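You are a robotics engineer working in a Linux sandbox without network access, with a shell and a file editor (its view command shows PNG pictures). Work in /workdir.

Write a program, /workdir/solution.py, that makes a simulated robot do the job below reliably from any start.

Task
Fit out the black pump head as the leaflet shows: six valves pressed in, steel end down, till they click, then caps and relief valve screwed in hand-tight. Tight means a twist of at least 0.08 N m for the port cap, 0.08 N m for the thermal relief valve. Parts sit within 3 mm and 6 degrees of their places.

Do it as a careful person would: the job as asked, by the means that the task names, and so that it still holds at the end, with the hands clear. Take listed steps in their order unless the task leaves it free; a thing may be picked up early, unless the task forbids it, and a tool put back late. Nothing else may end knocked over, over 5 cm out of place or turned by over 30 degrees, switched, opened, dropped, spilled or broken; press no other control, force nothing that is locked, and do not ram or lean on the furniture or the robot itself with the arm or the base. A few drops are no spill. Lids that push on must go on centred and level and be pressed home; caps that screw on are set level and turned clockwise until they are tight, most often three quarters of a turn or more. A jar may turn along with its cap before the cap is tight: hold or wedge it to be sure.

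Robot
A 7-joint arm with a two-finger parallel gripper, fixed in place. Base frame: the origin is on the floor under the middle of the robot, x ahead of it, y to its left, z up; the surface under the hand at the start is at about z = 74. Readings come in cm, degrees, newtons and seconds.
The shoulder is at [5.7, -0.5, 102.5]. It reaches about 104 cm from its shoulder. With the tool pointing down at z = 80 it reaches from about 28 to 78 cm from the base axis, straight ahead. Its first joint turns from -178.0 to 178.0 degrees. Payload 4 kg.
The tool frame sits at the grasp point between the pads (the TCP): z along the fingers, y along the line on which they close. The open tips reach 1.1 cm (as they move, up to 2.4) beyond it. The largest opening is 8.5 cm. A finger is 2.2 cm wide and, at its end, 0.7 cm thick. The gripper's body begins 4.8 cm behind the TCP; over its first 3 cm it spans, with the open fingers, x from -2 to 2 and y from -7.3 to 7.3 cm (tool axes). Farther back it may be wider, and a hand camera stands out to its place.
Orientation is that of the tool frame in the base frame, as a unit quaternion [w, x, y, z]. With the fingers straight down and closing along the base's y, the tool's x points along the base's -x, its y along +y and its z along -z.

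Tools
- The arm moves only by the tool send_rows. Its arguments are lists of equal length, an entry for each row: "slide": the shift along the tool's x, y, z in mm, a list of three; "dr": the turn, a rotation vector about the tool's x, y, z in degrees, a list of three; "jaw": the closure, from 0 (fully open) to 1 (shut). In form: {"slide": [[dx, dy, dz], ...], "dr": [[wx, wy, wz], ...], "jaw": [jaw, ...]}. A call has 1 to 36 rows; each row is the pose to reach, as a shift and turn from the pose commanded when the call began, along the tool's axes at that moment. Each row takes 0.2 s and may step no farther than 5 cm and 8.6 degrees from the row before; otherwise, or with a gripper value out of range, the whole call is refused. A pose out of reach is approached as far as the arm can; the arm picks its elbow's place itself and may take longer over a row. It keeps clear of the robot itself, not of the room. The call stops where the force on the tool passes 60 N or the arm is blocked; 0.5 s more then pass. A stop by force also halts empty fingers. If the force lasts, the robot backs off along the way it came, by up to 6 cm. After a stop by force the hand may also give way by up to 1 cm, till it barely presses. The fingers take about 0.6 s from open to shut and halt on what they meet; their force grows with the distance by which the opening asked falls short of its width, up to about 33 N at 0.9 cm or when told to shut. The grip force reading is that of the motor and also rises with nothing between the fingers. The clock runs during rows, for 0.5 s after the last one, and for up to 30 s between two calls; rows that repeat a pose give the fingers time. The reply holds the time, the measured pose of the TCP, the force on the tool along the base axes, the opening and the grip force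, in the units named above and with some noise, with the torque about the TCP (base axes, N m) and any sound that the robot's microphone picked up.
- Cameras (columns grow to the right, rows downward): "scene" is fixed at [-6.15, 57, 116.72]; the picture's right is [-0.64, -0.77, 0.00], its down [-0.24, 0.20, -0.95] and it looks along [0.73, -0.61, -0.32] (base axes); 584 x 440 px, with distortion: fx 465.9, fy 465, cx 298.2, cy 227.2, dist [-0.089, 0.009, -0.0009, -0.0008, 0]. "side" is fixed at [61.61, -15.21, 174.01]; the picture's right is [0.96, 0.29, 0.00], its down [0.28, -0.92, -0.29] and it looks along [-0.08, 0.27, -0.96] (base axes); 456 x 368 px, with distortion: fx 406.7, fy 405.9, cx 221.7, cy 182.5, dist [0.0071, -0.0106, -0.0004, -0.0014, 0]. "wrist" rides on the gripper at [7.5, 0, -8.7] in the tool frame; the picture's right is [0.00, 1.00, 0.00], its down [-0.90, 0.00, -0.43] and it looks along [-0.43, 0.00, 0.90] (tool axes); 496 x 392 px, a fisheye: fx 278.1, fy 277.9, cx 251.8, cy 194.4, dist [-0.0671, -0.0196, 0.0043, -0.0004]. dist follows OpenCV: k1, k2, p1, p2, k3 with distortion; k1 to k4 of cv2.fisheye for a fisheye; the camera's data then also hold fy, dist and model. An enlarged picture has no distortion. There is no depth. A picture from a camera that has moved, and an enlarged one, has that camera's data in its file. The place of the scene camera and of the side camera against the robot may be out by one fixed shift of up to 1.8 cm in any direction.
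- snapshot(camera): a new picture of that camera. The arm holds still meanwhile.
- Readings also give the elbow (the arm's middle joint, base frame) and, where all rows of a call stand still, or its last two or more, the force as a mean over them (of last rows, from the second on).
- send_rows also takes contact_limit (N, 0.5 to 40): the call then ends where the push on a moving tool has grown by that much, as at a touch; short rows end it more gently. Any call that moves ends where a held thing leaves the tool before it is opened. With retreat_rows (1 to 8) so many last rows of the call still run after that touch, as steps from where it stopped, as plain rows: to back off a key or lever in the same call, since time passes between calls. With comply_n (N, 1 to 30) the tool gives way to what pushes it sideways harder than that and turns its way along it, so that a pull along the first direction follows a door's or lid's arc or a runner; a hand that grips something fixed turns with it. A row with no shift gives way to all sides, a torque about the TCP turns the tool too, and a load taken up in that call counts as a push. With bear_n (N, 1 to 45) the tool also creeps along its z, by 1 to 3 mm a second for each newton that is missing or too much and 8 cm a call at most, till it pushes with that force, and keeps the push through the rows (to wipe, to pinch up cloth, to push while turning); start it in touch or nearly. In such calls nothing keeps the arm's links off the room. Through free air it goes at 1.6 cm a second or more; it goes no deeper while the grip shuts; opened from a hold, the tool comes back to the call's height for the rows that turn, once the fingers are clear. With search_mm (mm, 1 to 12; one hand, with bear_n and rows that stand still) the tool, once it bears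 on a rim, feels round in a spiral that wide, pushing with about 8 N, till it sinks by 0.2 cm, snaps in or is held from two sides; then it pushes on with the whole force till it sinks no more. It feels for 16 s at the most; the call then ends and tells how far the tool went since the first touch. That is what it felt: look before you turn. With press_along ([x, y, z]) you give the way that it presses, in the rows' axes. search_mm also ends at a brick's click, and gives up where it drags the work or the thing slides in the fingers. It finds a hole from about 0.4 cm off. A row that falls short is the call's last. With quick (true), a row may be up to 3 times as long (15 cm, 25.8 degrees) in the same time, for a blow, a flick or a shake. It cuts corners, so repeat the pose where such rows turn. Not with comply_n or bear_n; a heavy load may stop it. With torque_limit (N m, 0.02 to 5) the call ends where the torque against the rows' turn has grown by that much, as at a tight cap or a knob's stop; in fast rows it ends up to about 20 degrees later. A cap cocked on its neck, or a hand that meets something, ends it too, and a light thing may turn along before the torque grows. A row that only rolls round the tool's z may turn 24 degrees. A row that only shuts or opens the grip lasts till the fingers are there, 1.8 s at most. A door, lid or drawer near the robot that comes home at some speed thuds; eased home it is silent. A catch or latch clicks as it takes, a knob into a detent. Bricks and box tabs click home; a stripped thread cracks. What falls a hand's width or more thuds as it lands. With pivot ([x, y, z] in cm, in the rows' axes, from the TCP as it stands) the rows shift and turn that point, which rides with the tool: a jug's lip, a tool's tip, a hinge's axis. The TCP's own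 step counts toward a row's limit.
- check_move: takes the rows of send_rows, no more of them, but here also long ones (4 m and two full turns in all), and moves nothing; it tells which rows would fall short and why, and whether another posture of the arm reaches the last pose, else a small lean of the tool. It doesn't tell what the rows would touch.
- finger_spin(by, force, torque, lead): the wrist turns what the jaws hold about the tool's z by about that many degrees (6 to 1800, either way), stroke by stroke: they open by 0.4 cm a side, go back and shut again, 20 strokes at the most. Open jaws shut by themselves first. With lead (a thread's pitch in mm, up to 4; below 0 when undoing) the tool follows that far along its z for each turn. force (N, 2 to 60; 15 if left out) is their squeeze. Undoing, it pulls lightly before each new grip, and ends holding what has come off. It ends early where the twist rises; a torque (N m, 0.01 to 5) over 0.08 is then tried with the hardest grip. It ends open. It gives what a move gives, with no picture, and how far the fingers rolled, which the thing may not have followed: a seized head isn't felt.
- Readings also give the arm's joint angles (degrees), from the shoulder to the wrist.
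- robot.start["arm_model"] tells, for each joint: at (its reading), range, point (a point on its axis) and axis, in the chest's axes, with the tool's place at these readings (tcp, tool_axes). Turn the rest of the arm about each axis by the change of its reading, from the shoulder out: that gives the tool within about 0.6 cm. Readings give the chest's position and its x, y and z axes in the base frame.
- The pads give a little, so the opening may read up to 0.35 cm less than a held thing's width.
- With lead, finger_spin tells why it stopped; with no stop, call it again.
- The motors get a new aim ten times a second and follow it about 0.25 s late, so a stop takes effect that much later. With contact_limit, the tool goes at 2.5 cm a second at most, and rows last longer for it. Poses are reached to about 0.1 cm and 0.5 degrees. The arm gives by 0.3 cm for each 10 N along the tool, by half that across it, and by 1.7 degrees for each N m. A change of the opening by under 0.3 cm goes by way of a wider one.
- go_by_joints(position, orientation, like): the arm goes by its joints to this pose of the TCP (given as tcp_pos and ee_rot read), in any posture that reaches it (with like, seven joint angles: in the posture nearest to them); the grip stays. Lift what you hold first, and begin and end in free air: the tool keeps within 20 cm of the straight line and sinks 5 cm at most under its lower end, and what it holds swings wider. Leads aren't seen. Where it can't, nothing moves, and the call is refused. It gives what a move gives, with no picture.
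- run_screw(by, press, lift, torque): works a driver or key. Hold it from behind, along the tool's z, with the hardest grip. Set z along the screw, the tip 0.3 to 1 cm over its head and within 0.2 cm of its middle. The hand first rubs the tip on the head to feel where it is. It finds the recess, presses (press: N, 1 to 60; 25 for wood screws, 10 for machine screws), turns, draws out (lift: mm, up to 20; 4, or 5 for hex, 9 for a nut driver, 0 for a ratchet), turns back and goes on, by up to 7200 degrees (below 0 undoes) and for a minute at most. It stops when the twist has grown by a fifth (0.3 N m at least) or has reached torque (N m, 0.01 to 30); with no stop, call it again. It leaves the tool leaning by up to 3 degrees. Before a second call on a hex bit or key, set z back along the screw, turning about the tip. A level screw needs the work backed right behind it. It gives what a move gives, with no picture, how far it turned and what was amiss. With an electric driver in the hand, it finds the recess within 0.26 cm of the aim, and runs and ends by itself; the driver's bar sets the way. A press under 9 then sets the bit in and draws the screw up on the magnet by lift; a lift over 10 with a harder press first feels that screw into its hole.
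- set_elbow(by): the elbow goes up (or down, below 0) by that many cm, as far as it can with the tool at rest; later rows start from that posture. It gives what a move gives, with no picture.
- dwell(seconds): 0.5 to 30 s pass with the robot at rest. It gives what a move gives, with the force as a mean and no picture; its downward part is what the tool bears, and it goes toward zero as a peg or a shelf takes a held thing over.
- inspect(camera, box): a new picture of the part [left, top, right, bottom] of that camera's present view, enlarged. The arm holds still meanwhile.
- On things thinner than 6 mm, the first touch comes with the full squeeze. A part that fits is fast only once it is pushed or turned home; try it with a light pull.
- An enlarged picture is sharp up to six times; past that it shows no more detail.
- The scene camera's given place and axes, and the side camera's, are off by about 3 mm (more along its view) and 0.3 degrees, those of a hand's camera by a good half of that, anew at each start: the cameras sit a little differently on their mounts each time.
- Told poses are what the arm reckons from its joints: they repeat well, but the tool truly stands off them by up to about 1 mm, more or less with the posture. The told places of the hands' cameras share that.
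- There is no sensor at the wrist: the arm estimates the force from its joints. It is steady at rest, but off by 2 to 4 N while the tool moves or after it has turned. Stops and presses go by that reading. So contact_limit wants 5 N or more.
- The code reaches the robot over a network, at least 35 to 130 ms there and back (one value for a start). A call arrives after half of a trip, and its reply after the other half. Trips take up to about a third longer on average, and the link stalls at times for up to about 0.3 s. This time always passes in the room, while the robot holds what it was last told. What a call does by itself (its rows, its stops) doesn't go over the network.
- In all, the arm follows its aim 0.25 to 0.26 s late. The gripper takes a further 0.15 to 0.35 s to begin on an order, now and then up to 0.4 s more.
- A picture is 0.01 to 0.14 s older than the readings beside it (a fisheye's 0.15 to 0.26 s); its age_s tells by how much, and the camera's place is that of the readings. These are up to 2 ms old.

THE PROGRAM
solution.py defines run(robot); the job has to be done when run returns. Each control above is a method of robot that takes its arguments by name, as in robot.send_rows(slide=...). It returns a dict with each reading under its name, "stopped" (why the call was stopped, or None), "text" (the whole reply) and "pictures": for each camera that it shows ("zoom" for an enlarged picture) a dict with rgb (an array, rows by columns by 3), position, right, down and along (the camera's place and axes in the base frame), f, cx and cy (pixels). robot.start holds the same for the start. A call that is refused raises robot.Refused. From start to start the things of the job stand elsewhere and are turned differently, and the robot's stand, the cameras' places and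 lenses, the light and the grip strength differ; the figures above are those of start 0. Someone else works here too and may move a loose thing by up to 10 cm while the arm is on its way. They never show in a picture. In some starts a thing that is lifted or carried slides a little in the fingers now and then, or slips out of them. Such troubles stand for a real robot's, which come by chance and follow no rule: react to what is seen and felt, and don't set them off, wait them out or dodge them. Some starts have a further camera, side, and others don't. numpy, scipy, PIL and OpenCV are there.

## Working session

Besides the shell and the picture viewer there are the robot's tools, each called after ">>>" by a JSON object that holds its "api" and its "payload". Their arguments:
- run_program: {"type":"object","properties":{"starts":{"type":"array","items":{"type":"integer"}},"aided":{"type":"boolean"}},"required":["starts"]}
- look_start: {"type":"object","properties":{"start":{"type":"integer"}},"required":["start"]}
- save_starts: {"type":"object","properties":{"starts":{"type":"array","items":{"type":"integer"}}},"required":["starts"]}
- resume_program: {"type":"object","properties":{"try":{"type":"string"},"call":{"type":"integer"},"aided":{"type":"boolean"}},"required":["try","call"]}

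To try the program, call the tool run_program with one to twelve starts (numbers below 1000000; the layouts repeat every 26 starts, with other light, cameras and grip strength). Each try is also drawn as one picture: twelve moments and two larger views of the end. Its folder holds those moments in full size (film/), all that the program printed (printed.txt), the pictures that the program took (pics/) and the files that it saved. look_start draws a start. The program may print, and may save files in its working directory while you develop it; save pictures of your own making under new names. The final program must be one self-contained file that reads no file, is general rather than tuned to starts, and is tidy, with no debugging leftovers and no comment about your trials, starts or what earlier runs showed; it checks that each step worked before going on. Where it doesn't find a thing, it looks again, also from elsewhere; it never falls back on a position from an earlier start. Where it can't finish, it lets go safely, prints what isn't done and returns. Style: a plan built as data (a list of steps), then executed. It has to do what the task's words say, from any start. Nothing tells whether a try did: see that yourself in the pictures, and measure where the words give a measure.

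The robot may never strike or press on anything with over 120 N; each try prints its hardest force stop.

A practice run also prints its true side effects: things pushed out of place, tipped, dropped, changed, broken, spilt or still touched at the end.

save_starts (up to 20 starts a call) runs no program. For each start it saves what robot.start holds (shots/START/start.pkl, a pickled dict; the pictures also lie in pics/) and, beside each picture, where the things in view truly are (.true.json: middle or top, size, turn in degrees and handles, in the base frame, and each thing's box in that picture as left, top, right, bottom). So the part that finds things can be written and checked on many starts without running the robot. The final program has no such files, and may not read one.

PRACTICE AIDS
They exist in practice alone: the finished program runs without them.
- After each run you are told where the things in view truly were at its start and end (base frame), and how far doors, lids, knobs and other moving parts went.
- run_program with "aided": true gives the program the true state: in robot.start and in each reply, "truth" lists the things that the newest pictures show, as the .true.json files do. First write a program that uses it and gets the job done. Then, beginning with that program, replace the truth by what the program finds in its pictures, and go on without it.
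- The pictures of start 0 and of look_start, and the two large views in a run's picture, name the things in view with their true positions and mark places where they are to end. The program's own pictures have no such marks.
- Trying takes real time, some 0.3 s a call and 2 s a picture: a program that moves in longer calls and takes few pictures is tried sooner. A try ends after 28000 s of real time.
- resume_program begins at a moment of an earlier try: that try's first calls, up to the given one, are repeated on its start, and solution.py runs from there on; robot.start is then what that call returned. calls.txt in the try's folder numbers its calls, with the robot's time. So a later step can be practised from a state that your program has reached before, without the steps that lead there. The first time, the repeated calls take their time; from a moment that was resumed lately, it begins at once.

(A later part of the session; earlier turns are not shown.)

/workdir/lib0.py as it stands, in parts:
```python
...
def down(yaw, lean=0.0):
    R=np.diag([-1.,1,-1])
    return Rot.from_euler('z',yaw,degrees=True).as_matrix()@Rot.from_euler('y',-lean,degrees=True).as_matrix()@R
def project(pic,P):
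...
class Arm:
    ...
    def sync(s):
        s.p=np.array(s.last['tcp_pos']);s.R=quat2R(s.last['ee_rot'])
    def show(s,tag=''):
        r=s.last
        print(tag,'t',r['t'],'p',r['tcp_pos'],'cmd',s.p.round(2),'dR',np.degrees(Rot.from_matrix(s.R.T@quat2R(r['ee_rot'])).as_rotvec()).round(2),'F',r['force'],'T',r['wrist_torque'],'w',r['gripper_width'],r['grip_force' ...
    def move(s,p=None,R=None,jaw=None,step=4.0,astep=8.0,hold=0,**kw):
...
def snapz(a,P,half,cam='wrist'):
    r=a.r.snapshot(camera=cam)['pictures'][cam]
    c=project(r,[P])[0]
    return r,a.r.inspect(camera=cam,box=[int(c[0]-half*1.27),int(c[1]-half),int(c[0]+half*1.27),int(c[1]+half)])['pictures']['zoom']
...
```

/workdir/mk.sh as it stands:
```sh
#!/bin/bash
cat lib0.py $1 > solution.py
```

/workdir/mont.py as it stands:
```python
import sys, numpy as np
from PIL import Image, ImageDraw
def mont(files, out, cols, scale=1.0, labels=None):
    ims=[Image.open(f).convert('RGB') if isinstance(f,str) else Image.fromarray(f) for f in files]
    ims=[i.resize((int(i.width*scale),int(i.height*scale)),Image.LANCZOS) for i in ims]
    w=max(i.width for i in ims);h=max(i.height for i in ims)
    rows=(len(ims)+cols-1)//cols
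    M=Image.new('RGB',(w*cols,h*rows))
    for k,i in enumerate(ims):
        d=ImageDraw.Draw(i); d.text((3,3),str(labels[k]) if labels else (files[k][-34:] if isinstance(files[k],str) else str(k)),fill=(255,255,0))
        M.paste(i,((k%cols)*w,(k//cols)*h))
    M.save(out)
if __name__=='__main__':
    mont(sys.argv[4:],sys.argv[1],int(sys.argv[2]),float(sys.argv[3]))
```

View /workdir/v/a.png

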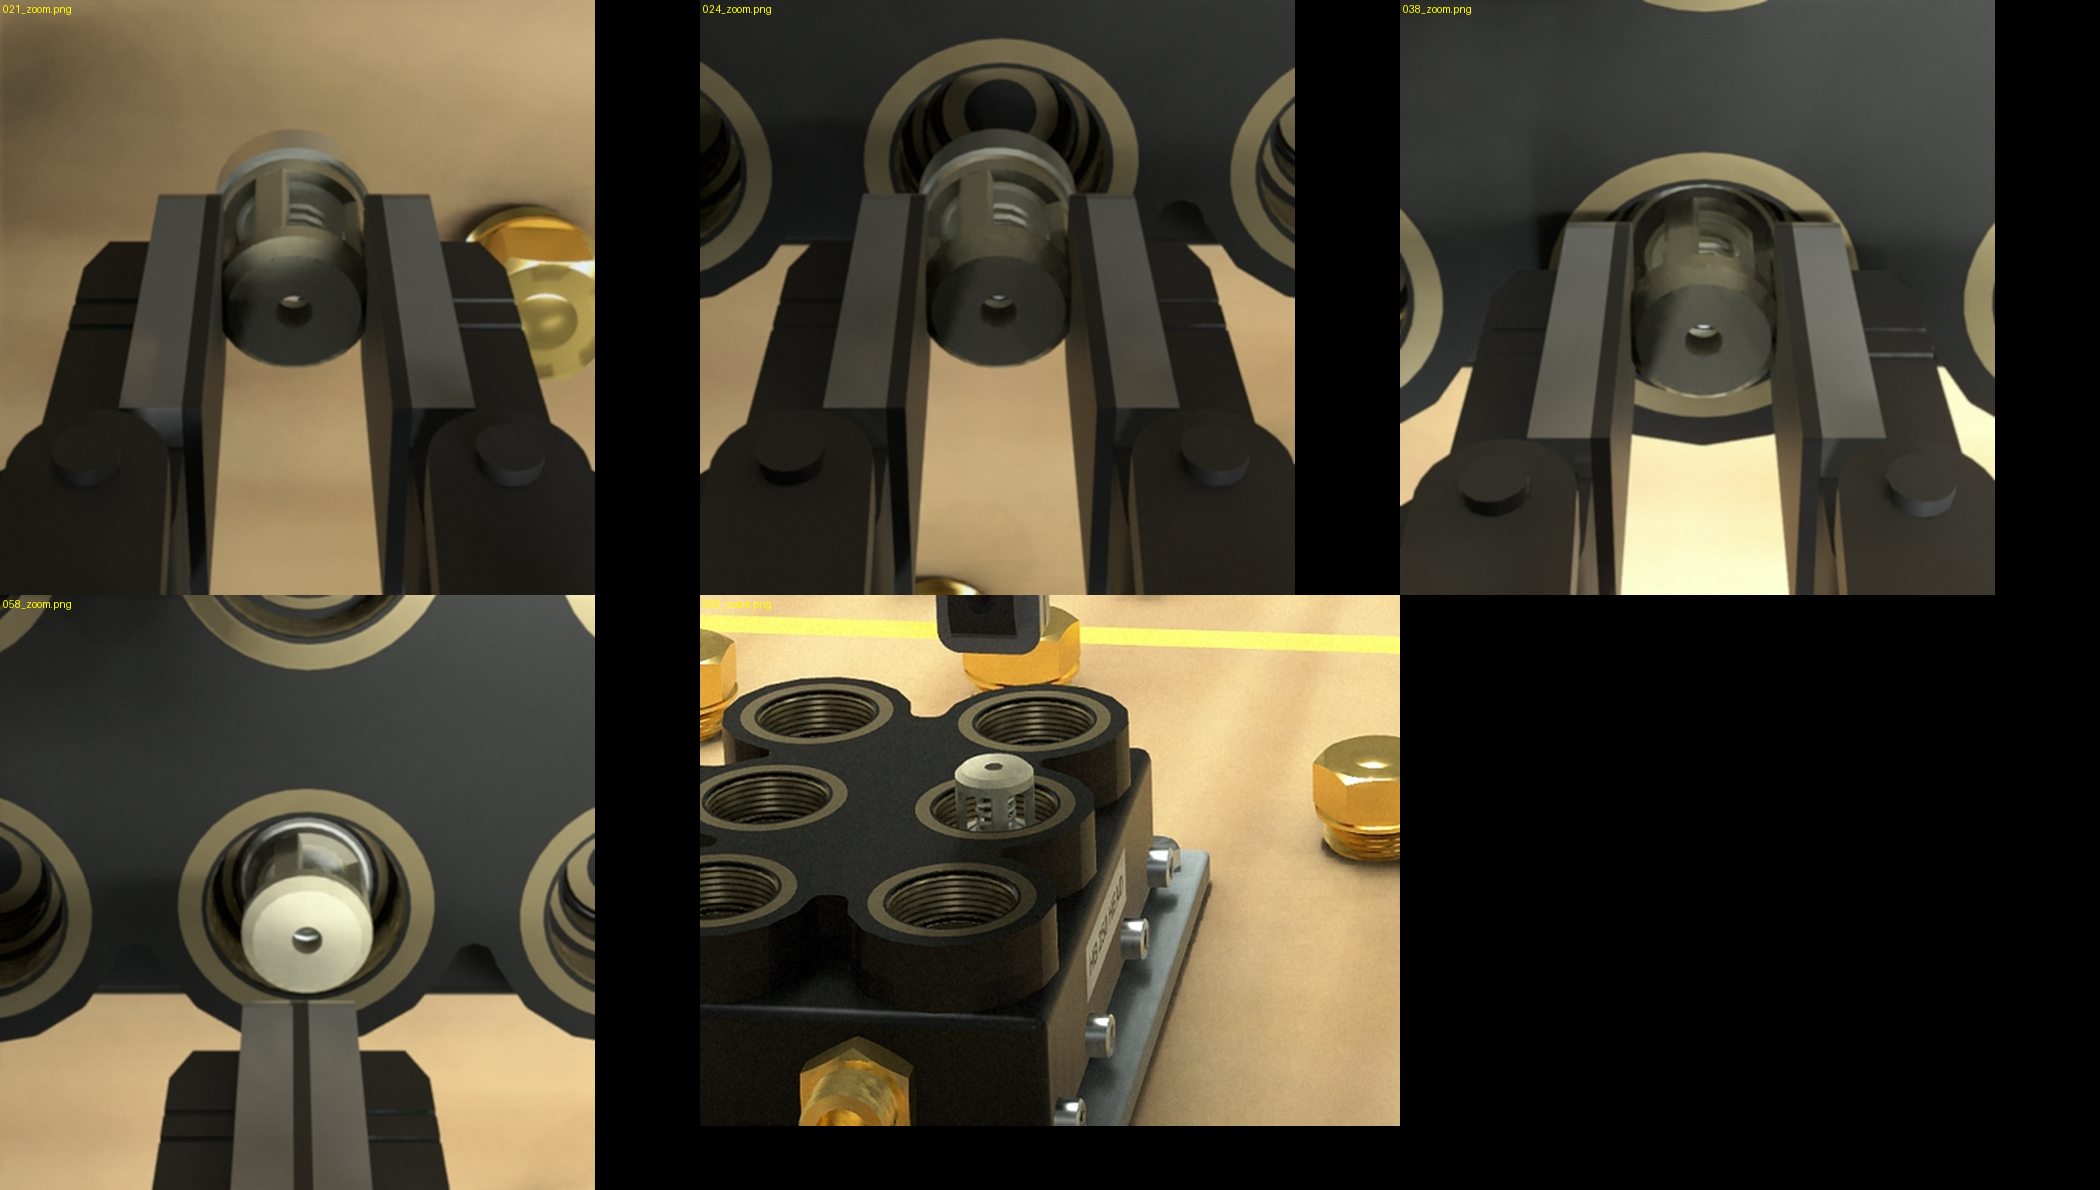

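```bash
cd /workdir; sed -i "s/'chest','joint a'/'chest','joint'/" lib0.py; cat > e4.py <<'E'
def run(robot):
    a=Arm(robot)
    pics=[]
    def tr(n):
        r=robot.snapshot(camera='scene');print([t for t in r.get('truth',[]) if t['centre'][2]>77 and t['name'].startswith(n)])
    def spin(**k):
        a.last=robot.finger_spin(**k);a.sync();a.show('spin %s'%k);print(a.last['joint angles'])
    C=np.array([49.1,2.8]);P=np.array([60.26,12.19])
    a.move([*C,86],down(102+90),jaw=0.45);a.move([*C,77.4],step=2,contact_limit=8);a.show('at cap')
    a.move(jaw=1.0);a.show('grip')
    a.move([*C,86]);a.show('lift')
    a.move([*P,85],hold=2);a.show('above')
    pics+=snapz(a,a.p+[0,0,-2],50)
    for z in np.arange(83.4,81.0,-0.2):
        a.move([*P,z],hold=2);a.show('down')
        if a.last['force'][2]>8: break
    tr('port')
    pics+=snapz(a,[*P,80],30,'scene')
    for i in range(3):
        spin(by=720,force=20,torque=0.3,lead=1.5)
        tr('port')
        if 'twist' in a.last['text'] or 'tight' in a.last['text']: break
    pics+=snapz(a,[*P,80],30,'scene')
    a.move(jaw=0.55);a.move([*P,88]);a.show('up')
    tr('port')
    pickle.dump(pics,open('pics.pkl','wb'))
E
./mk.sh e4.py; tail -8 runs/005_start0/calls.txt
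```

```text
43 59.3 s send_rows
44 60.5 s send_rows
45 61.5 s send_rows
46 61.6 s snapshot
47 61.7 s snapshot
48 61.8 s inspect
49 61.9 s snapshot
50 62.0 s inspect
```

>>> {"api": "resume_program", "payload": {"try": "005_start0", "call": 45, "aided": true}}

```text
start 0: the program ran to its end; ended at 172 s after 25 calls; force stops 0; side effects: none; picture: runs/006_start0/film.png
truly, at the start (base frame, cm): check valve middle [42.0, 6.2, 75.2], turned -104.0 degrees; check valve middle [52.0, 28.7, 75.2], turned -118.0 degrees; check valve middle [56.6, 1.4, 75.2], turned -36.0 degrees; check valve middle [68.8, 34.4, 75.2], turned -63.0 degrees; check valve middle [50.2, 10.6, 75.2], turned -26.0 degrees; check valve middle [47.5, 17.9, 75.2], turned -148.0 degrees; port cap middle [76.2, 0.9, 75.1], turned -146.0 degrees; port cap middle [80.5, 8.7, 75.1], turned 46.0 degrees; port cap middle [49.1, 2.8, 75.1], turned 102.0 degrees; port cap middle [72.3, 26.8, 75.1], turned -104.0 degrees; port cap middle [63.3, -0.7, 75.1], turned -97.0 degrees; port cap middle [82.3, 17.9, 75.1], turned 27.0 degrees; thermal relief valve middle [49.9, 22.8, 76.1], turned -172.0 degrees; oil seal middle [81.0, -6.8, 74.4], turned 140.0 degrees; ceramic plunger middle [85.5, -1.8, 75.5], turned 140.0 degrees
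truly, at the end (base frame, cm): check valve middle [42.0, 6.2, 75.2], turned -104.0 degrees; check valve middle [52.0, 28.7, 75.2], turned -118.0 degrees; check valve middle [56.6, 1.4, 75.2], turned -36.0 degrees; check valve middle [68.8, 34.4, 75.2], turned -63.0 degrees; check valve middle [60.3, 12.2, 79.5], turned -26.0 degrees; check valve middle [47.5, 17.9, 75.2], turned -148.0 degrees; port cap middle [76.2, 0.9, 75.1], turned -146.0 degrees; port cap middle [80.5, 8.7, 75.1], turned 46.0 degrees; port cap middle [60.3, 12.2, 80.1], turned 102.0 degrees; port cap middle [72.3, 26.8, 75.1], turned -104.0 degrees; port cap middle [63.3, -0.7, 75.1], turned -97.0 degrees; port cap middle [82.3, 17.9, 75.1], turned 27.0 degrees; thermal relief valve middle [49.9, 22.8, 76.1], turned -172.0 degrees; oil seal middle [81.0, -6.8, 74.4], turned 140.0 degrees; ceramic plunger middle [85.5, -1.8, 75.5], turned 140.0 degrees; plunger nut middle [90.0, 2.2, 74.6], turned 140.0 degrees
rce: [-0.62, -2.42, 0.37]']
down t 73.3 p [60.26, 12.19, 83.43] cmd [60.26 12.19 83.4 ] dR [ 0.13 -0.1   0.18] F [1.8, 0.9, 0.2] T [-0.29, 0.18, 0.02] w 2.69 32.8 stop None ['mean force: [1.95, 0.84, -0.62]']
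down t 74.6 p [60.26, 12.18, 83.18] cmd [60.26 12.19 83.2 ] dR [ 0.13 -0.1   0.18] F [1.0, 0.3, 0.8] T [-0.11, 0.11, -0.04] w 2.69 32.9 stop None ['mean force: [1.09, 0.47, 0.56]']
down t 75.8 p [60.27, 12.18, 83.09] cmd [60.26 12.19 83.  ] dR [ 0.13 -0.1   0.18] F [0.1, -0.1, 1.6] T [-0.09, -0.06, 0.06] w 2.69 32.5 stop None ['mean force: [0.21, 0.01, 1.45]']
down t 77.0 p [60.34, 12.21, 82.87] cmd [60.26 12.19 82.8 ] dR [0.11 0.01 0.18] F [1.2, -1.2, 2.4] T [0.13, 0.09, 0.07] w 2.69 32.4 stop None ['mean force: [1.09, -1.14, 2.19]']
down t 78.2 p [60.34, 12.21, 82.87] cmd [60.26 12.19 82.6 ] dR [0.11 0.01 0.18] F [1.5, -0.7, 5.4] T [0.17, 0.16, 0.14] w 2.69 33.0 stop None ['mean force: [1.54, -0.57, 5.38]']
down t 79.4 p [60.34, 12.21, 82.87] cmd [60.26 12.19 82.4 ] dR [0.11 0.01 0.18] F [0.3, -0.7, 8.6] T [0.17, 0.17, 0.1] w 2.69 32.8 stop None ['mean force: [0.32, -0.77, 8.65]']
[{'name': 'port cap', 'centre': [60.3, 12.2, 80.5], 'size': [2.7, 3.1, 2.2], 'yaw': 102.0, 'tilt': 0, 'foot_top_z': [79.4, 81.6]}]
spin {'by': 720, 'force': 20, 'torque': 0.3, 'lead': 1.5} t 129.1 p [60.25, 12.17, 82.77] cmd [60.25 12.17 82.77] dR [0. 0. 0.] F [-1.7, 1.2, 0.7] T [0.29, -0.08, -0.04] w 4.13 0.0 stop None ['mean force: [-1.5, 1.13, 0.53]', 'fingers rolled: 720.0', 'strokes: 5']
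[34.5, 49.9, 40.8, 82.0, -35.1, 60.4, -154.6]
[{'name': 'port cap', 'centre': [60.3, 12.2, 80.2], 'size': [2.7, 3.1, 2.2], 'yaw': 102.0, 'tilt': 0, 'foot_top_z': [79.1, 81.3]}]
spin {'by': 720, 'force': 20, 'torque': 0.3, 'lead': 1.5} t 169.3 p [60.28, 12.22, 82.68] cmd [60.28 12.22 82.68] dR [0. 0. 0.] F [0.6, -0.6, 1.1] T [0.13, 0.12, -0.07] w 4.16 0.1 stop the twist at the wrist rose to the torque asked for ['mean force: [0.98, -0.68, 1.3]', 'fingers rolled: 331.0', 'strokes: 4', 'stopped: the twist at the wrist rose to the torque asked for']
[27.5, 46.9, 27.0, 81.8, -23.7, 56.2, -104.1]
[{'name': 'port cap', 'centre': [60.3, 12.2, 80.1], 'size': [2.7, 3.1, 2.2], 'yaw': 102.0, 'tilt': 0, 'foot_top_z': [78.9, 81.2]}]
up t 172.0 p [60.22, 12.18, 88.06] cmd [60.26 12.19 88.  ] dR [0. 0. 0.] F [-0.1, -0.1, -0.1] T [0.15, 0.12, 0.05] w 3.84 0.1 stop None []
[{'name': 'port cap', 'centre': [60.3, 12.2, 80.1], 'size': [2.7, 3.1, 2.2], 'yaw': 102.0, 'tilt': 0, 'foot_top_z': [78.9, 81.2]}]
```

```bash
cd /workdir; head -8 runs/006_start0/printed.txt | cut -c1-260; tail -12 runs/006_start0/calls.txt; cd runs/006_start0/pics; python3 /workdir/mont.py /workdir/v/a.png 3 1.2 $(ls *_zoom.png | tail -3)
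```

```text
at cap t 67.1 p [49.12, 2.84, 77.47] cmd [49.1  2.8 77.4] dR [ 0.14 -0.22 -0.29] F [-0.5, -0.9, 1.2] T [0.15, -0.01, 0.11] w 4.67 0.0 stop None []
grip t 68.8 p [49.12, 2.84, 77.48] cmd [49.1  2.8 77.4] dR [ 0.13 -0.1   0.18] F [-1.2, -0.8, 0.3] T [0.07, -0.22, 0.06] w 2.69 33.2 stop None ['mean force: [-1.18, -0.79, 0.25]']
lift t 70.0 p [49.1, 2.8, 86.13] cmd [49.1  2.8 86. ] dR [ 0.13 -0.1   0.18] F [-0.3, 0.0, -0.7] T [-0.02, 0.03, 0.15] w 2.69 33.6 stop None []
above t 71.8 p [60.29, 12.2, 85.07] cmd [60.26 12.19 85.  ] dR [ 0.13 -0.1   0.18] F [-0.9, -3.0, -0.2] T [0.26, -0.12, -0.01] w 2.69 32.4 stop None ['mean force: [-0.62, -2.42, 0.37]']
down t 73.3 p [60.26, 12.19, 83.43] cmd [60.26 12.19 83.4 ] dR [ 0.13 -0.1   0.18] F [1.8, 0.9, 0.2] T [-0.29, 0.18, 0.02] w 2.69 32.8 stop None ['mean force: [1.95, 0.84, -0.62]']
down t 74.6 p [60.26, 12.18, 83.18] cmd [60.26 12.19 83.2 ] dR [ 0.13 -0.1   0.18] F [1.0, 0.3, 0.8] T [-0.11, 0.11, -0.04] w 2.69 32.9 stop None ['mean force: [1.09, 0.47, 0.56]']
down t 75.8 p [60.27, 12.18, 83.09] cmd [60.26 12.19 83.  ] dR [ 0.13 -0.1   0.18] F [0.1, -0.1, 1.6] T [-0.09, -0.06, 0.06] w 2.69 32.5 stop None ['mean force: [0.21, 0.01, 1.45]']
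down t 77.0 p [60.34, 12.21, 82.87] cmd [60.26 12.19 82.8 ] dR [0.11 0.01 0.18] F [1.2, -1.2, 2.4] T [0.13, 0.09, 0.07] w 2.69 32.4 stop None ['mean force: [1.09, -1.14, 2.19]']
59 79.5 s snapshot
60 79.6 s snapshot
61 79.7 s inspect
62 129.1 s finger_spin
63 129.2 s snapshot
64 169.3 s finger_spin
65 169.4 s snapshot
66 169.5 s snapshot
67 169.6 s inspect
68 171.0 s send_rows
69 172.0 s send_rows
70 172.1 s snapshot
```

View /workdir/v/a.png

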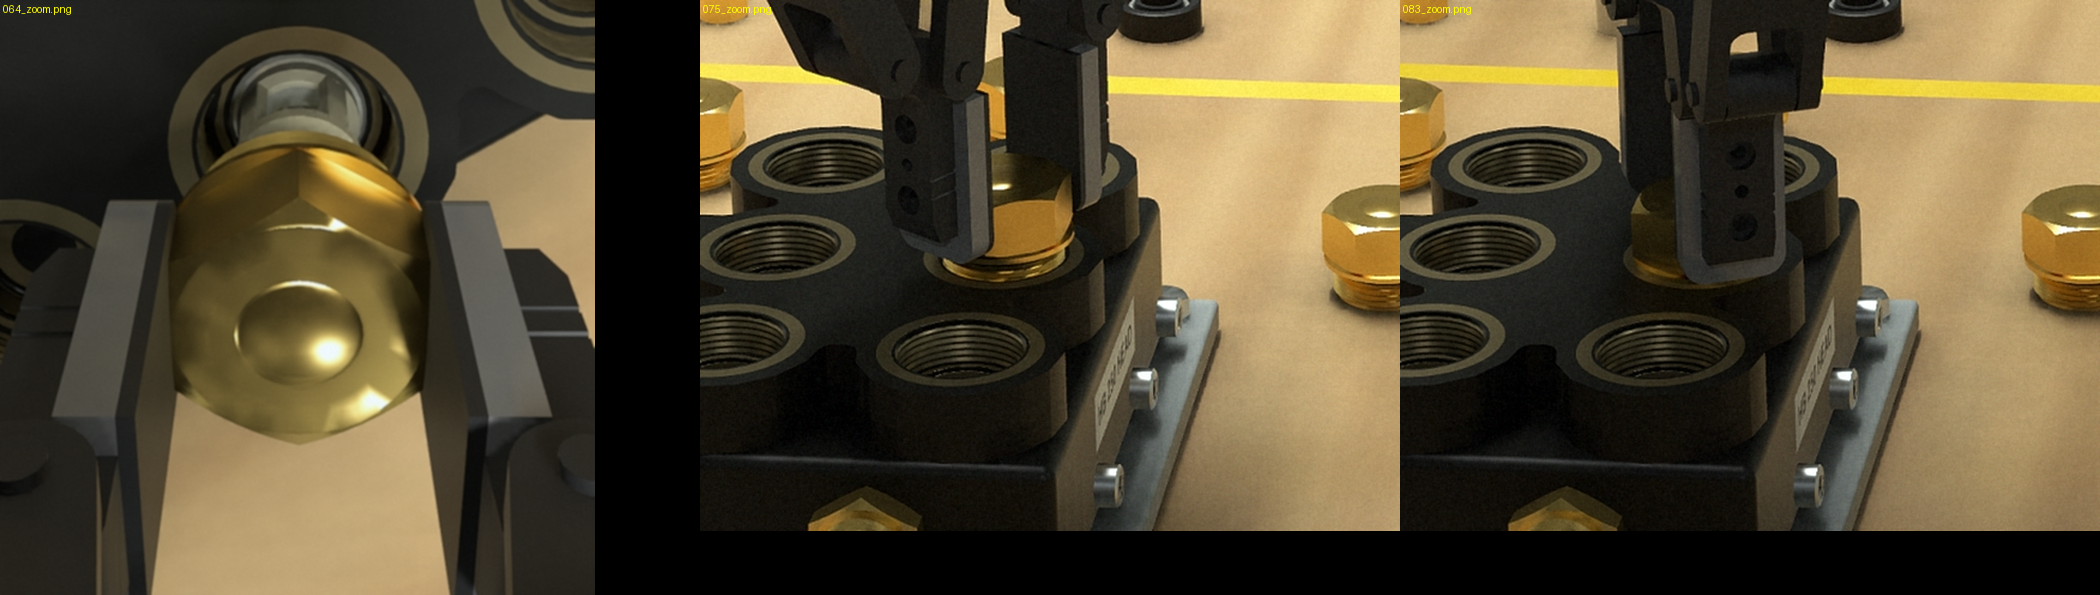

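```bash
cd /workdir; cat > an3.py <<'E'
from lib0 import *
from scipy.optimize import least_squares
from scipy.ndimage import map_coordinates, gaussian_filter
pics=pickle.load(open('runs/004_start0/pics.pkl','rb'))
Z=pics[1::2][:5]
def corr(pic,c):
    A=np.array([pic['right'],pic['down'],pic['along']]).T
    B=A@Rot.from_rotvec(c[3:6]).as_matrix()
    return dict(pic,position=pic['position']+A@c[:3],right=B[:,0],down=B[:,1],along=B[:,2])
def back(pic,uv,z):
    d=np.c_[(uv[:,0]-pic['cx'])/pic['f'],(uv[:,1]-pic['cy'])/pic['f'],np.ones(len(uv))]@np.array([pic['right'],pic['down'],pic['along']])
    return pic['position']+d*((z-pic['position'][2])/d[:,2])[:,None]
def cen(h,g):
    a=h[2];L=np.array([[-g[0],0],[0,0],[g[0],0],[-g[0],-g[1]],[0,-g[1]],[g[0],-g[1]],[0,g[2]]])
    return h[:2]+L@np.array([[np.cos(a),np.sin(a)],[-np.sin(a),np.cos(a)]])
h=np.array([63.75,15.78,np.radians(-45),79.2]);g=np.array([4.7,5.1,4.27,1.77,1.29]);c=np.zeros(6)
for it in range(3):
    obs=[]
    for k,z in enumerate(Z):
        p=corr(z,c);G=z['rgb'].astype(float).mean(2)
        for i,C in enumerate(cen(h,g)):
            r0=g[3] if i<6 else g[4]
            r=r0+np.arange(-0.2,0.25,0.01);t=np.linspace(0,2*np.pi,72,endpoint=False)
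            P=np.stack([C[0]+r[:,None]*np.cos(t),C[1]+r[:,None]*np.sin(t),np.full((len(r),72),h[3])],-1)
            uv=project(p,P.reshape(-1,3)).reshape(len(r),72,2);v=map_coordinates(G,[uv[...,1],uv[...,0]],order=3)
            d=np.gradient(gaussian_filter(v,(2,0)),axis=0);j=d.argmin(0)
            ok=(j>0)&(j<len(r)-1)
            obs.append((k,i,uv[j,np.arange(72)][ok]))
    def res(x):
        h,g,c=x[:4],x[4:9],x[9:15];C=cen(h,g);out=[]
        for k,i,uv in obs:
            P=back(corr(Z[k],c),uv,h[3]);out.append((np.linalg.norm(P[:,:2]-C[i]-x[15+2*k:17+2*k],axis=1)-(g[3] if i<6 else g[4]))/0.05)
        return np.concatenate(out+[c/[.17,.17,.17,.003,.003,.003],x[15:]/0.03])
    s=least_squares(res,np.r_[h,g,c,np.zeros(10)],loss='soft_l1');h,g,c=s.x[:4],s.x[4:9],s.x[9:15]
    print(h.round(3),g.round(3),c[:3].round(3),np.degrees(c[3:]).round(2),s.x[15:].round(3),np.median(abs(s.fun))*0.05)
print(cen(h,g).round(2))
E
python3 an3.py
```

```text
[63.723 15.79  -0.788 79.475] [4.635 5.038 4.231 1.744 1.275] [-0.081 -0.01  -0.005] [-0.01 -0.01  0.  ] [-0.004  0.003  0.013 -0.015 -0.007  0.01   0.013 -0.005 -0.015  0.006] 0.003725228198642183
[63.724 15.791 -0.788 79.491] [4.631 5.034 4.227 1.743 1.274] [-0.079 -0.004 -0.003] [-0.   -0.02  0.  ] [-0.004  0.003  0.013 -0.015 -0.007  0.01   0.013 -0.005 -0.015  0.006] 0.003802872628145826
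[63.723 15.79  -0.788 79.492] [4.631 5.033 4.227 1.743 1.274] [-0.079 -0.002 -0.002] [ 0.   -0.02 -0.  ] [-0.004  0.003  0.013 -0.014 -0.007  0.01   0.013 -0.005 -0.015  0.006] 0.003904115901789962
[[60.46 19.07]
 [63.72 15.79]
 [66.99 12.51]
 [56.89 15.52]
 [60.16 12.24]
 [63.42  8.96]
 [66.72 18.77]]
```

```bash
cd /workdir; cat > base.py <<'E'
import numpy as np
import cv2
from scipy.ndimage import gaussian_filter1d, map_coordinates, maximum_filter
from scipy.optimize import least_squares
from scipy.spatial.transform import Rotation

UP = np.array([0.0, 0.0, 1.0])
BENCH_Z = 74.0
RIM = 5.6
PORTS = np.array([[-4.6, 2.5], [0, 2.5], [4.6, 2.5], [-4.6, -2.5], [0, -2.5], [4.6, -2.5], [0, 6.7]])
RING_OUTER = np.array([1.731] * 6 + [1.265])
RING_INNER = np.array([1.385] * 6 + [0.805])


def turn(axis, degrees):
    return Rotation.from_rotvec(np.radians(degrees) * np.asarray(axis, float)).as_matrix()


def heading(degrees):
    a = np.radians(degrees)
    return np.stack([np.cos(a), np.sin(a)], -1)


def wrap(degrees, period=360.0):
    return (degrees + period / 2) % period - period / 2


def at_height(xy, z):
    xy = np.asarray(xy, float)
    return np.concatenate([xy, np.full(xy.shape[:-1] + (1,), float(z))], -1)


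def hand_down(yaw, lean=0.0):
    """Fingers down, the camera toward `yaw`, the tips leaning that way by `lean`."""
    return turn(UP, yaw) @ turn([0, 1, 0], -lean) @ np.diag([1.0, -1.0, -1.0])


class View:
    """A picture with its camera."""

    def __init__(self, picture, mount=np.zeros(6)):
        self.picture = picture
        self.rgb = picture['rgb']
        told = np.array([picture['right'], picture['down'], picture['along']], float).T
        self.axes = told @ Rotation.from_rotvec(mount[3:]).as_matrix()
        self.eye = np.asarray(picture['position'], float) + told @ mount[:3]

    def project(self, points):
        p = self.picture
        c = (np.asarray(points, float) - self.eye) @ self.axes
        if p.get('model') == 'fisheye':
            r = np.hypot(c[..., 0], c[..., 1]) + 1e-9
            t = np.minimum(np.arctan2(r, c[..., 2]), 1.45)
            scale = t * np.polyval([*p['dist'][::-1], 1.0], t * t) / r
        else:
            scale = 1 / np.maximum(c[..., 2], 1e-3)
        return np.stack([p['cx'] + p['f'] * c[..., 0] * scale,
                         p['cy'] + p.get('fy', p['f']) * c[..., 1] * scale], -1)

    def rays(self, pixels):
        p = self.picture
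        x, y = (pixels[..., 0] - p['cx']) / p['f'], (pixels[..., 1] - p['cy']) / p['f']
        return np.stack([x, y, np.ones_like(x)], -1) @ self.axes.T

    def on_plane(self, pixels, z):
        rays = self.rays(pixels)
        return (self.eye + rays * ((z - self.eye[2]) / rays[..., 2:]))[..., :2]

    def sample(self, points):
        uv = self.project(points).astype(np.float32)
        flat = uv.reshape(-1, uv.shape[-2], 2)
        out = cv2.remap(self.rgb.astype(np.float32), flat, None, cv2.INTER_LINEAR, borderMode=cv2.BORDER_REPLICATE)
        return out.reshape(uv.shape[:-1] + (3,))

    def sees(self, points):
        uv = self.project(points)
        h, w = self.rgb.shape[:2]
        c = (np.asarray(points, float) - self.eye) @ self.axes
        return ((uv > 1).all(-1) & (uv[..., 0] < w - 2) & (uv[..., 1] < h - 2)
                & (c[..., 2] > 0.5 * np.linalg.norm(c, axis=-1)))


def grid(centre, half, step):
    u = np.arange(-round(half / step), round(half / step) + 1) * step
    return np.stack(np.meshgrid(centre[0] + u, centre[1] + u), -1)


def port_places(head):
    c, s = heading(head[2])
    return head[:2] + PORTS @ np.array([[c, s], [-s, c]])


def head_pattern(yaw, step):
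    """Bright rings on a black body, as zero-mean weights."""
    xy = grid((0, 0), 9.0, step)
    d = np.linalg.norm(xy[..., None, :] - port_places(np.array([0, 0, yaw])), axis=-1)
    ring = ((d > RING_INNER) & (d < RING_OUTER)).any(-1)
    near = (d - RING_OUTER).min(-1)
    body = (near > 0.1) & (near < 0.42)
    return (ring / ring.sum() - body / body.sum()).astype(np.float32), (body / body.sum()).astype(np.float32)


def spot_head(view, centre, half, z):
    """The best match of the seven port rings: (score, [x, y, yaw])."""
    step = 0.2
    xy = grid(centre, half, step)
    points = at_height(xy, z)
    seen = view.sees(points)
    light = np.log(view.sample(points).max(-1) + 12)
    typical = np.percentile(light[seen], 70)
    light[~seen] = typical
    ridge = np.clip(light - cv2.morphologyEx(light, cv2.MORPH_OPEN, np.ones((5, 5))), 0, 0.4)
    dark = np.clip(typical - light, 0, 0.7)
    best = (-1.0, None)
    for yaw in range(0, 360, 3):
        rings, body = head_pattern(yaw, step)
        score = cv2.filter2D(ridge, -1, rings) * cv2.filter2D(dark, -1, body) / 0.28
        i = np.unravel_index(score.argmax(), score.shape)
        if score[i] > best[0]:
            best = (float(score[i]), np.array([*xy[i], yaw]))
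    return best
E
cat > t_head.py <<'E'
from base import *
import pickle,time,sys
from mont import mont
ims=[]
for i in range(29):
    s=pickle.load(open(f'shots/{i}/start.pkl','rb'))
    v=View(s['pictures']['wrist']);t=time.time()
    sc,h=spot_head(v,v.eye[:2]+[8,0],45,79.6)
    im=v.rgb.copy()
    for p in v.project(at_height(port_places(h),79.6)): cv2.circle(im,tuple(np.round(p).astype(int).tolist()),3,(255,0,0),-1)
    ims.append(im);print(i,round(sc,3),h.round(1),round(time.time()-t,1))
mont(ims,'v/a.png',6,0.66)
E
python3 t_head.py
```

```text
0 0.633 [ 61.8  14.  315. ] 3.2
1 0.739 [ 61.9  27.9 315. ] 3.1
2 0.535 [45.7 37.8 45. ] 3.1
3 0.725 [ 53.9 -19.1 270. ] 3.1
4 0.508 [ 58.2  25.  315. ] 3.1
5 0.666 [ 58.5  24.7 315. ] 3.1
6 0.486 [ 62.3  13.8 315. ] 3.1
7 0.73 [ 54.  -24.1 270. ] 3.1
8 0.397 [ 54.1 -24.1 270. ] 3.1
9 0.766 [ 59.  -14.2 270. ] 3.1
10 0.545 [ 53.5 -24.6 270. ] 3.2
11 0.678 [ 58.6  32.  315. ] 3.1
12 0.669 [ 53.8 -24.3 270. ] 3.1
13 0.585 [ 59.   24.3 315. ] 3.1
14 0.751 [ 58.3 -18.9 270. ] 3.0
15 0.243 [ 53.8 -19.1 270. ] 2.9
16 0.526 [58.6  3.7  0. ] 3.1
17 0.374 [ 59.1 -19.  270. ] 3.0
18 0.688 [ 58.7  24.4 315. ] 3.1
19 0.406 [ 62.3  21.4 315. ] 3.1
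20 0.51 [ 58.5 -14.2 270. ] 3.1
21 0.501 [ 58.4  24.1 315. ] 3.0
22 0.6 [ 61.9  14.1 315. ] 3.0
23 0.377 [ 54.  -19.4 270. ] 3.0
24 0.645 [ 55.3  35.4 315. ] 3.1
25 0.642 [ 58.9 -19.  270. ] 3.1
26 0.626 [ 62.3  14.4 315. ] 3.1
27 0.453 [ 62.   28.2 315. ] 3.1
28 0.551 [45.8 37.5 45. ] 3.1
```

View /workdir/v/a.png

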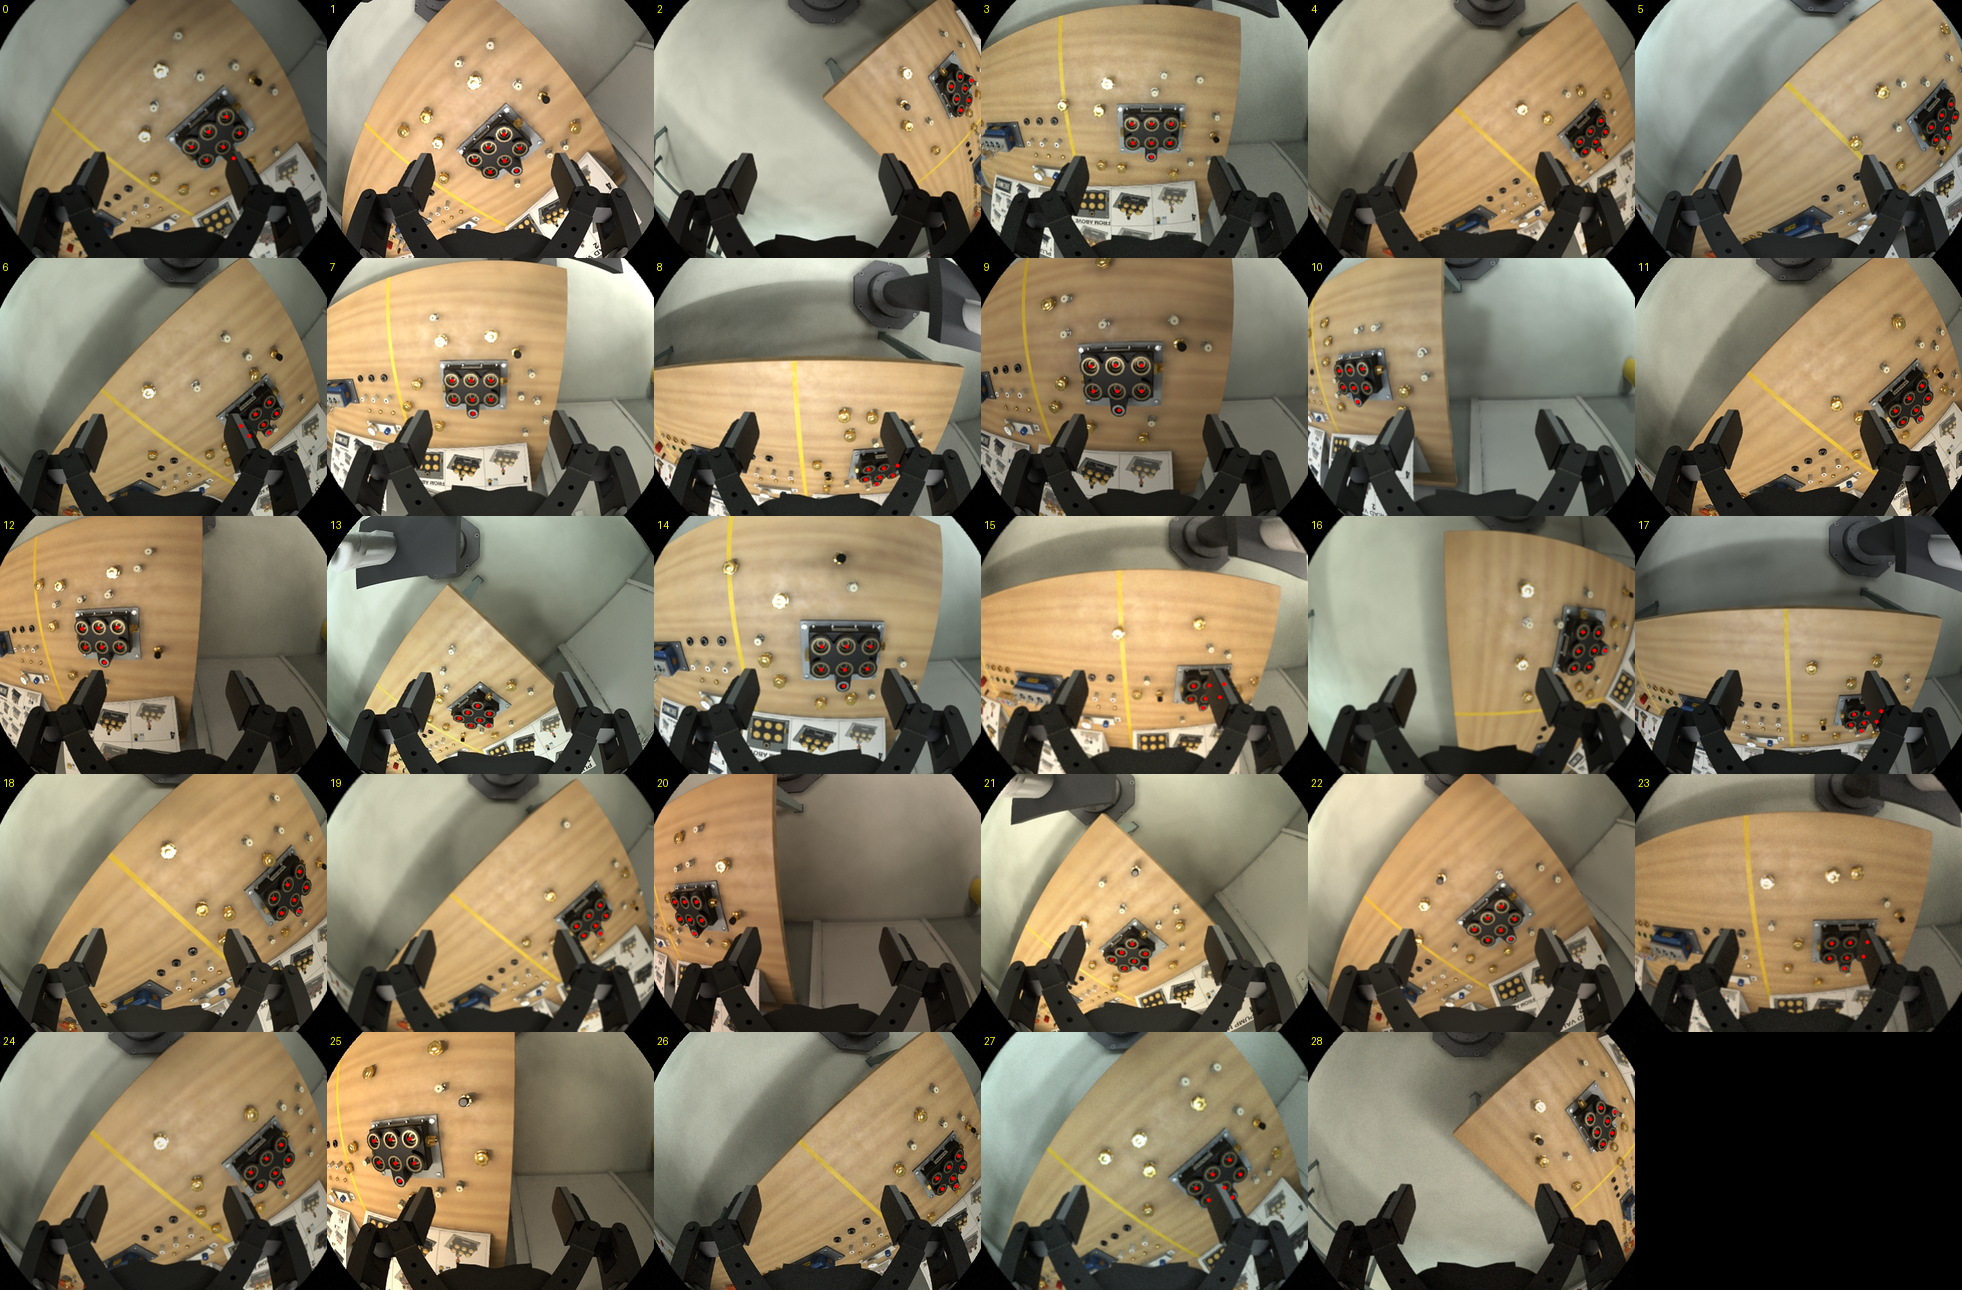

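```bash
cd /workdir; cat > t_lay.py <<'E'
from base import *
import pickle,time,sys,json,glob
heads={}
im=np.full((1000,1200,3),255,np.uint8)
def px(p): return (int(500+p[0]*12),int(550-p[1]*12))
col={'check valve':(0,150,0),'port cap':(255,140,0),'thermal relief valve':(255,0,0)}
for i in range(26):
    s=pickle.load(open(f'shots/{i}/start.pkl','rb'))
    v=View(s['pictures']['wrist'])
    sc,h=spot_head(v,v.eye[:2]+[8,0],45,79.6);heads[i]=h
    T={}
    for f in glob.glob(f'shots/{i}/pics/*.true.json'):
        for t in json.load(open(f))['things']: T[(t['name'],tuple(t['centre']))]=t
    c,sn=heading(h[2]);M=np.array([[c,sn],[-sn,c]])
    rho=[]
    for (n,p),t in T.items():
        q=M@(np.array(p[:2])-h[:2]);cv2.circle(im,px(q),int(t['size'][0]*6) if t['size'][0]<5 else 30,col.get(n,(0,0,255)),1)
        if n in col: rho.append(np.hypot(p[0]-6,p[1]))
        else: print('   ',n,q.round(1),t['size'])
    b=M@(-h[:2]);print(i,'base in head frame',b.round(0),'rho head %.1f'%np.hypot(h[0]-6,h[1]),'parts',np.sort(rho).round(0)[[0,-3,-2,-1]])
for p in PORTS: cv2.circle(im,px(p),20,(0,0,0),2)
for k in range(-40,50,10):
    cv2.line(im,px((k,-40)),px((k,40)),(200,200,200));cv2.line(im,px((-40,k)),px((50,k)),(200,200,200))
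pickle.dump(heads,open('heads.pkl','wb'))
cv2.imwrite('v/a.png',im[...,::-1])
E
python3 t_lay.py
```

```text
    oil seal [28.3 -1.2] [2.4, 2.4, 0.9]
    ceramic plunger [27.9  5.5] [1.6, 1.6, 3.0]
0 base in head frame [-34. -54.] rho head 57.6 parts [37. 72. 75. 78.]
1 base in head frame [-24. -64.] rho head 62.5 parts [42. 72. 73. 77.]
2 base in head frame [-59.   6.] rho head 54.8 parts [40. 72. 74. 77.]
3 base in head frame [-19. -54.] rho head 51.6 parts [36. 65. 68. 70.]
4 base in head frame [-24. -59.] rho head 57.9 parts [44. 73. 77. 78.]
    oil seal [28.2 -1.4] [2.4, 2.4, 0.9]
    oil seal [34.  -1.4] [2.4, 2.4, 0.9]
    oil seal [39.8 -1.4] [2.4, 2.4, 0.9]
5 base in head frame [-24. -59.] rho head 58.0 parts [38. 74. 78. 81.]
6 base in head frame [-34. -54.] rho head 58.0 parts [38. 73. 76. 77.]
7 base in head frame [-24. -54.] rho head 53.8 parts [41. 72. 72. 77.]
8 base in head frame [-24. -54.] rho head 53.8 parts [38. 68. 69. 74.]
    oil seal [27.9 -1.5] [2.4, 2.4, 0.9]
    ceramic plunger [27.5  5.2] [1.6, 1.6, 3.0]
    valve leaflet [ 8.2 33.7] [42.0, 19.3, 26.5]
9 base in head frame [-14. -59.] rho head 54.9 parts [34. 70. 72. 72.]
10 base in head frame [-25. -54.] rho head 53.5 parts [40. 61. 66. 71.]
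    oil seal [28.3 -1.5] [2.4, 2.4, 0.9]
11 base in head frame [-19. -64.] rho head 61.5 parts [43. 75. 76. 77.]
12 base in head frame [-24. -54.] rho head 53.6 parts [31. 70. 71. 73.]
13 base in head frame [-25. -59.] rho head 58.3 parts [37. 72. 73. 77.]
    oil seal [28.2 -0.8] [2.4, 2.4, 0.9]
    ceramic plunger [27.8  5.9] [1.6, 1.6, 3.0]
    oil seal [34.  -0.8] [2.4, 2.4, 0.9]
14 base in head frame [-19. -58.] rho head 55.6 parts [40. 69. 70. 73.]
    oil seal [28.  -1.3] [2.4, 2.4, 0.9]
15 base in head frame [-19. -54.] rho head 51.5 parts [37. 65. 66. 69.]
16 base in head frame [-59.  -4.] rho head 52.7 parts [41. 68. 70. 74.]
17 base in head frame [-19. -59.] rho head 56.4 parts [40. 71. 73. 78.]
    oil seal [27.9 -1.2] [2.4, 2.4, 0.9]
    oil seal [33.7 -1.2] [2.4, 2.4, 0.9]
    ceramic plunger [27.5  5.5] [1.6, 1.6, 3.0]
18 base in head frame [-24. -59.] rho head 58.0 parts [38. 74. 74. 75.]
19 base in head frame [-29. -59.] rho head 60.3 parts [33. 74. 76. 80.]
20 base in head frame [-14. -58.] rho head 54.4 parts [35. 69. 72. 75.]
21 base in head frame [-24. -58.] rho head 57.7 parts [36. 71. 73. 77.]
22 base in head frame [-34. -54.] rho head 57.6 parts [45. 72. 73. 79.]
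    oil seal [27.6 -1.5] [2.4, 2.4, 0.9]
    oil seal [33.4 -1.5] [2.4, 2.4, 0.9]
    ceramic plunger [27.3  5.2] [1.6, 1.6, 3.0]
23 base in head frame [-19. -54.] rho head 51.8 parts [35. 64. 68. 71.]
    oil seal [28.1 -1.6] [2.4, 2.4, 0.9]
    oil seal [33.8 -1.6] [2.4, 2.4, 0.9]
    ceramic plunger [27.6  5. ] [1.6, 1.6, 3.0]
24 base in head frame [-14. -64.] rho head 60.7 parts [47. 76. 77. 78.]
25 base in head frame [-19. -59.] rho head 56.2 parts [35. 72. 74. 74.]
```

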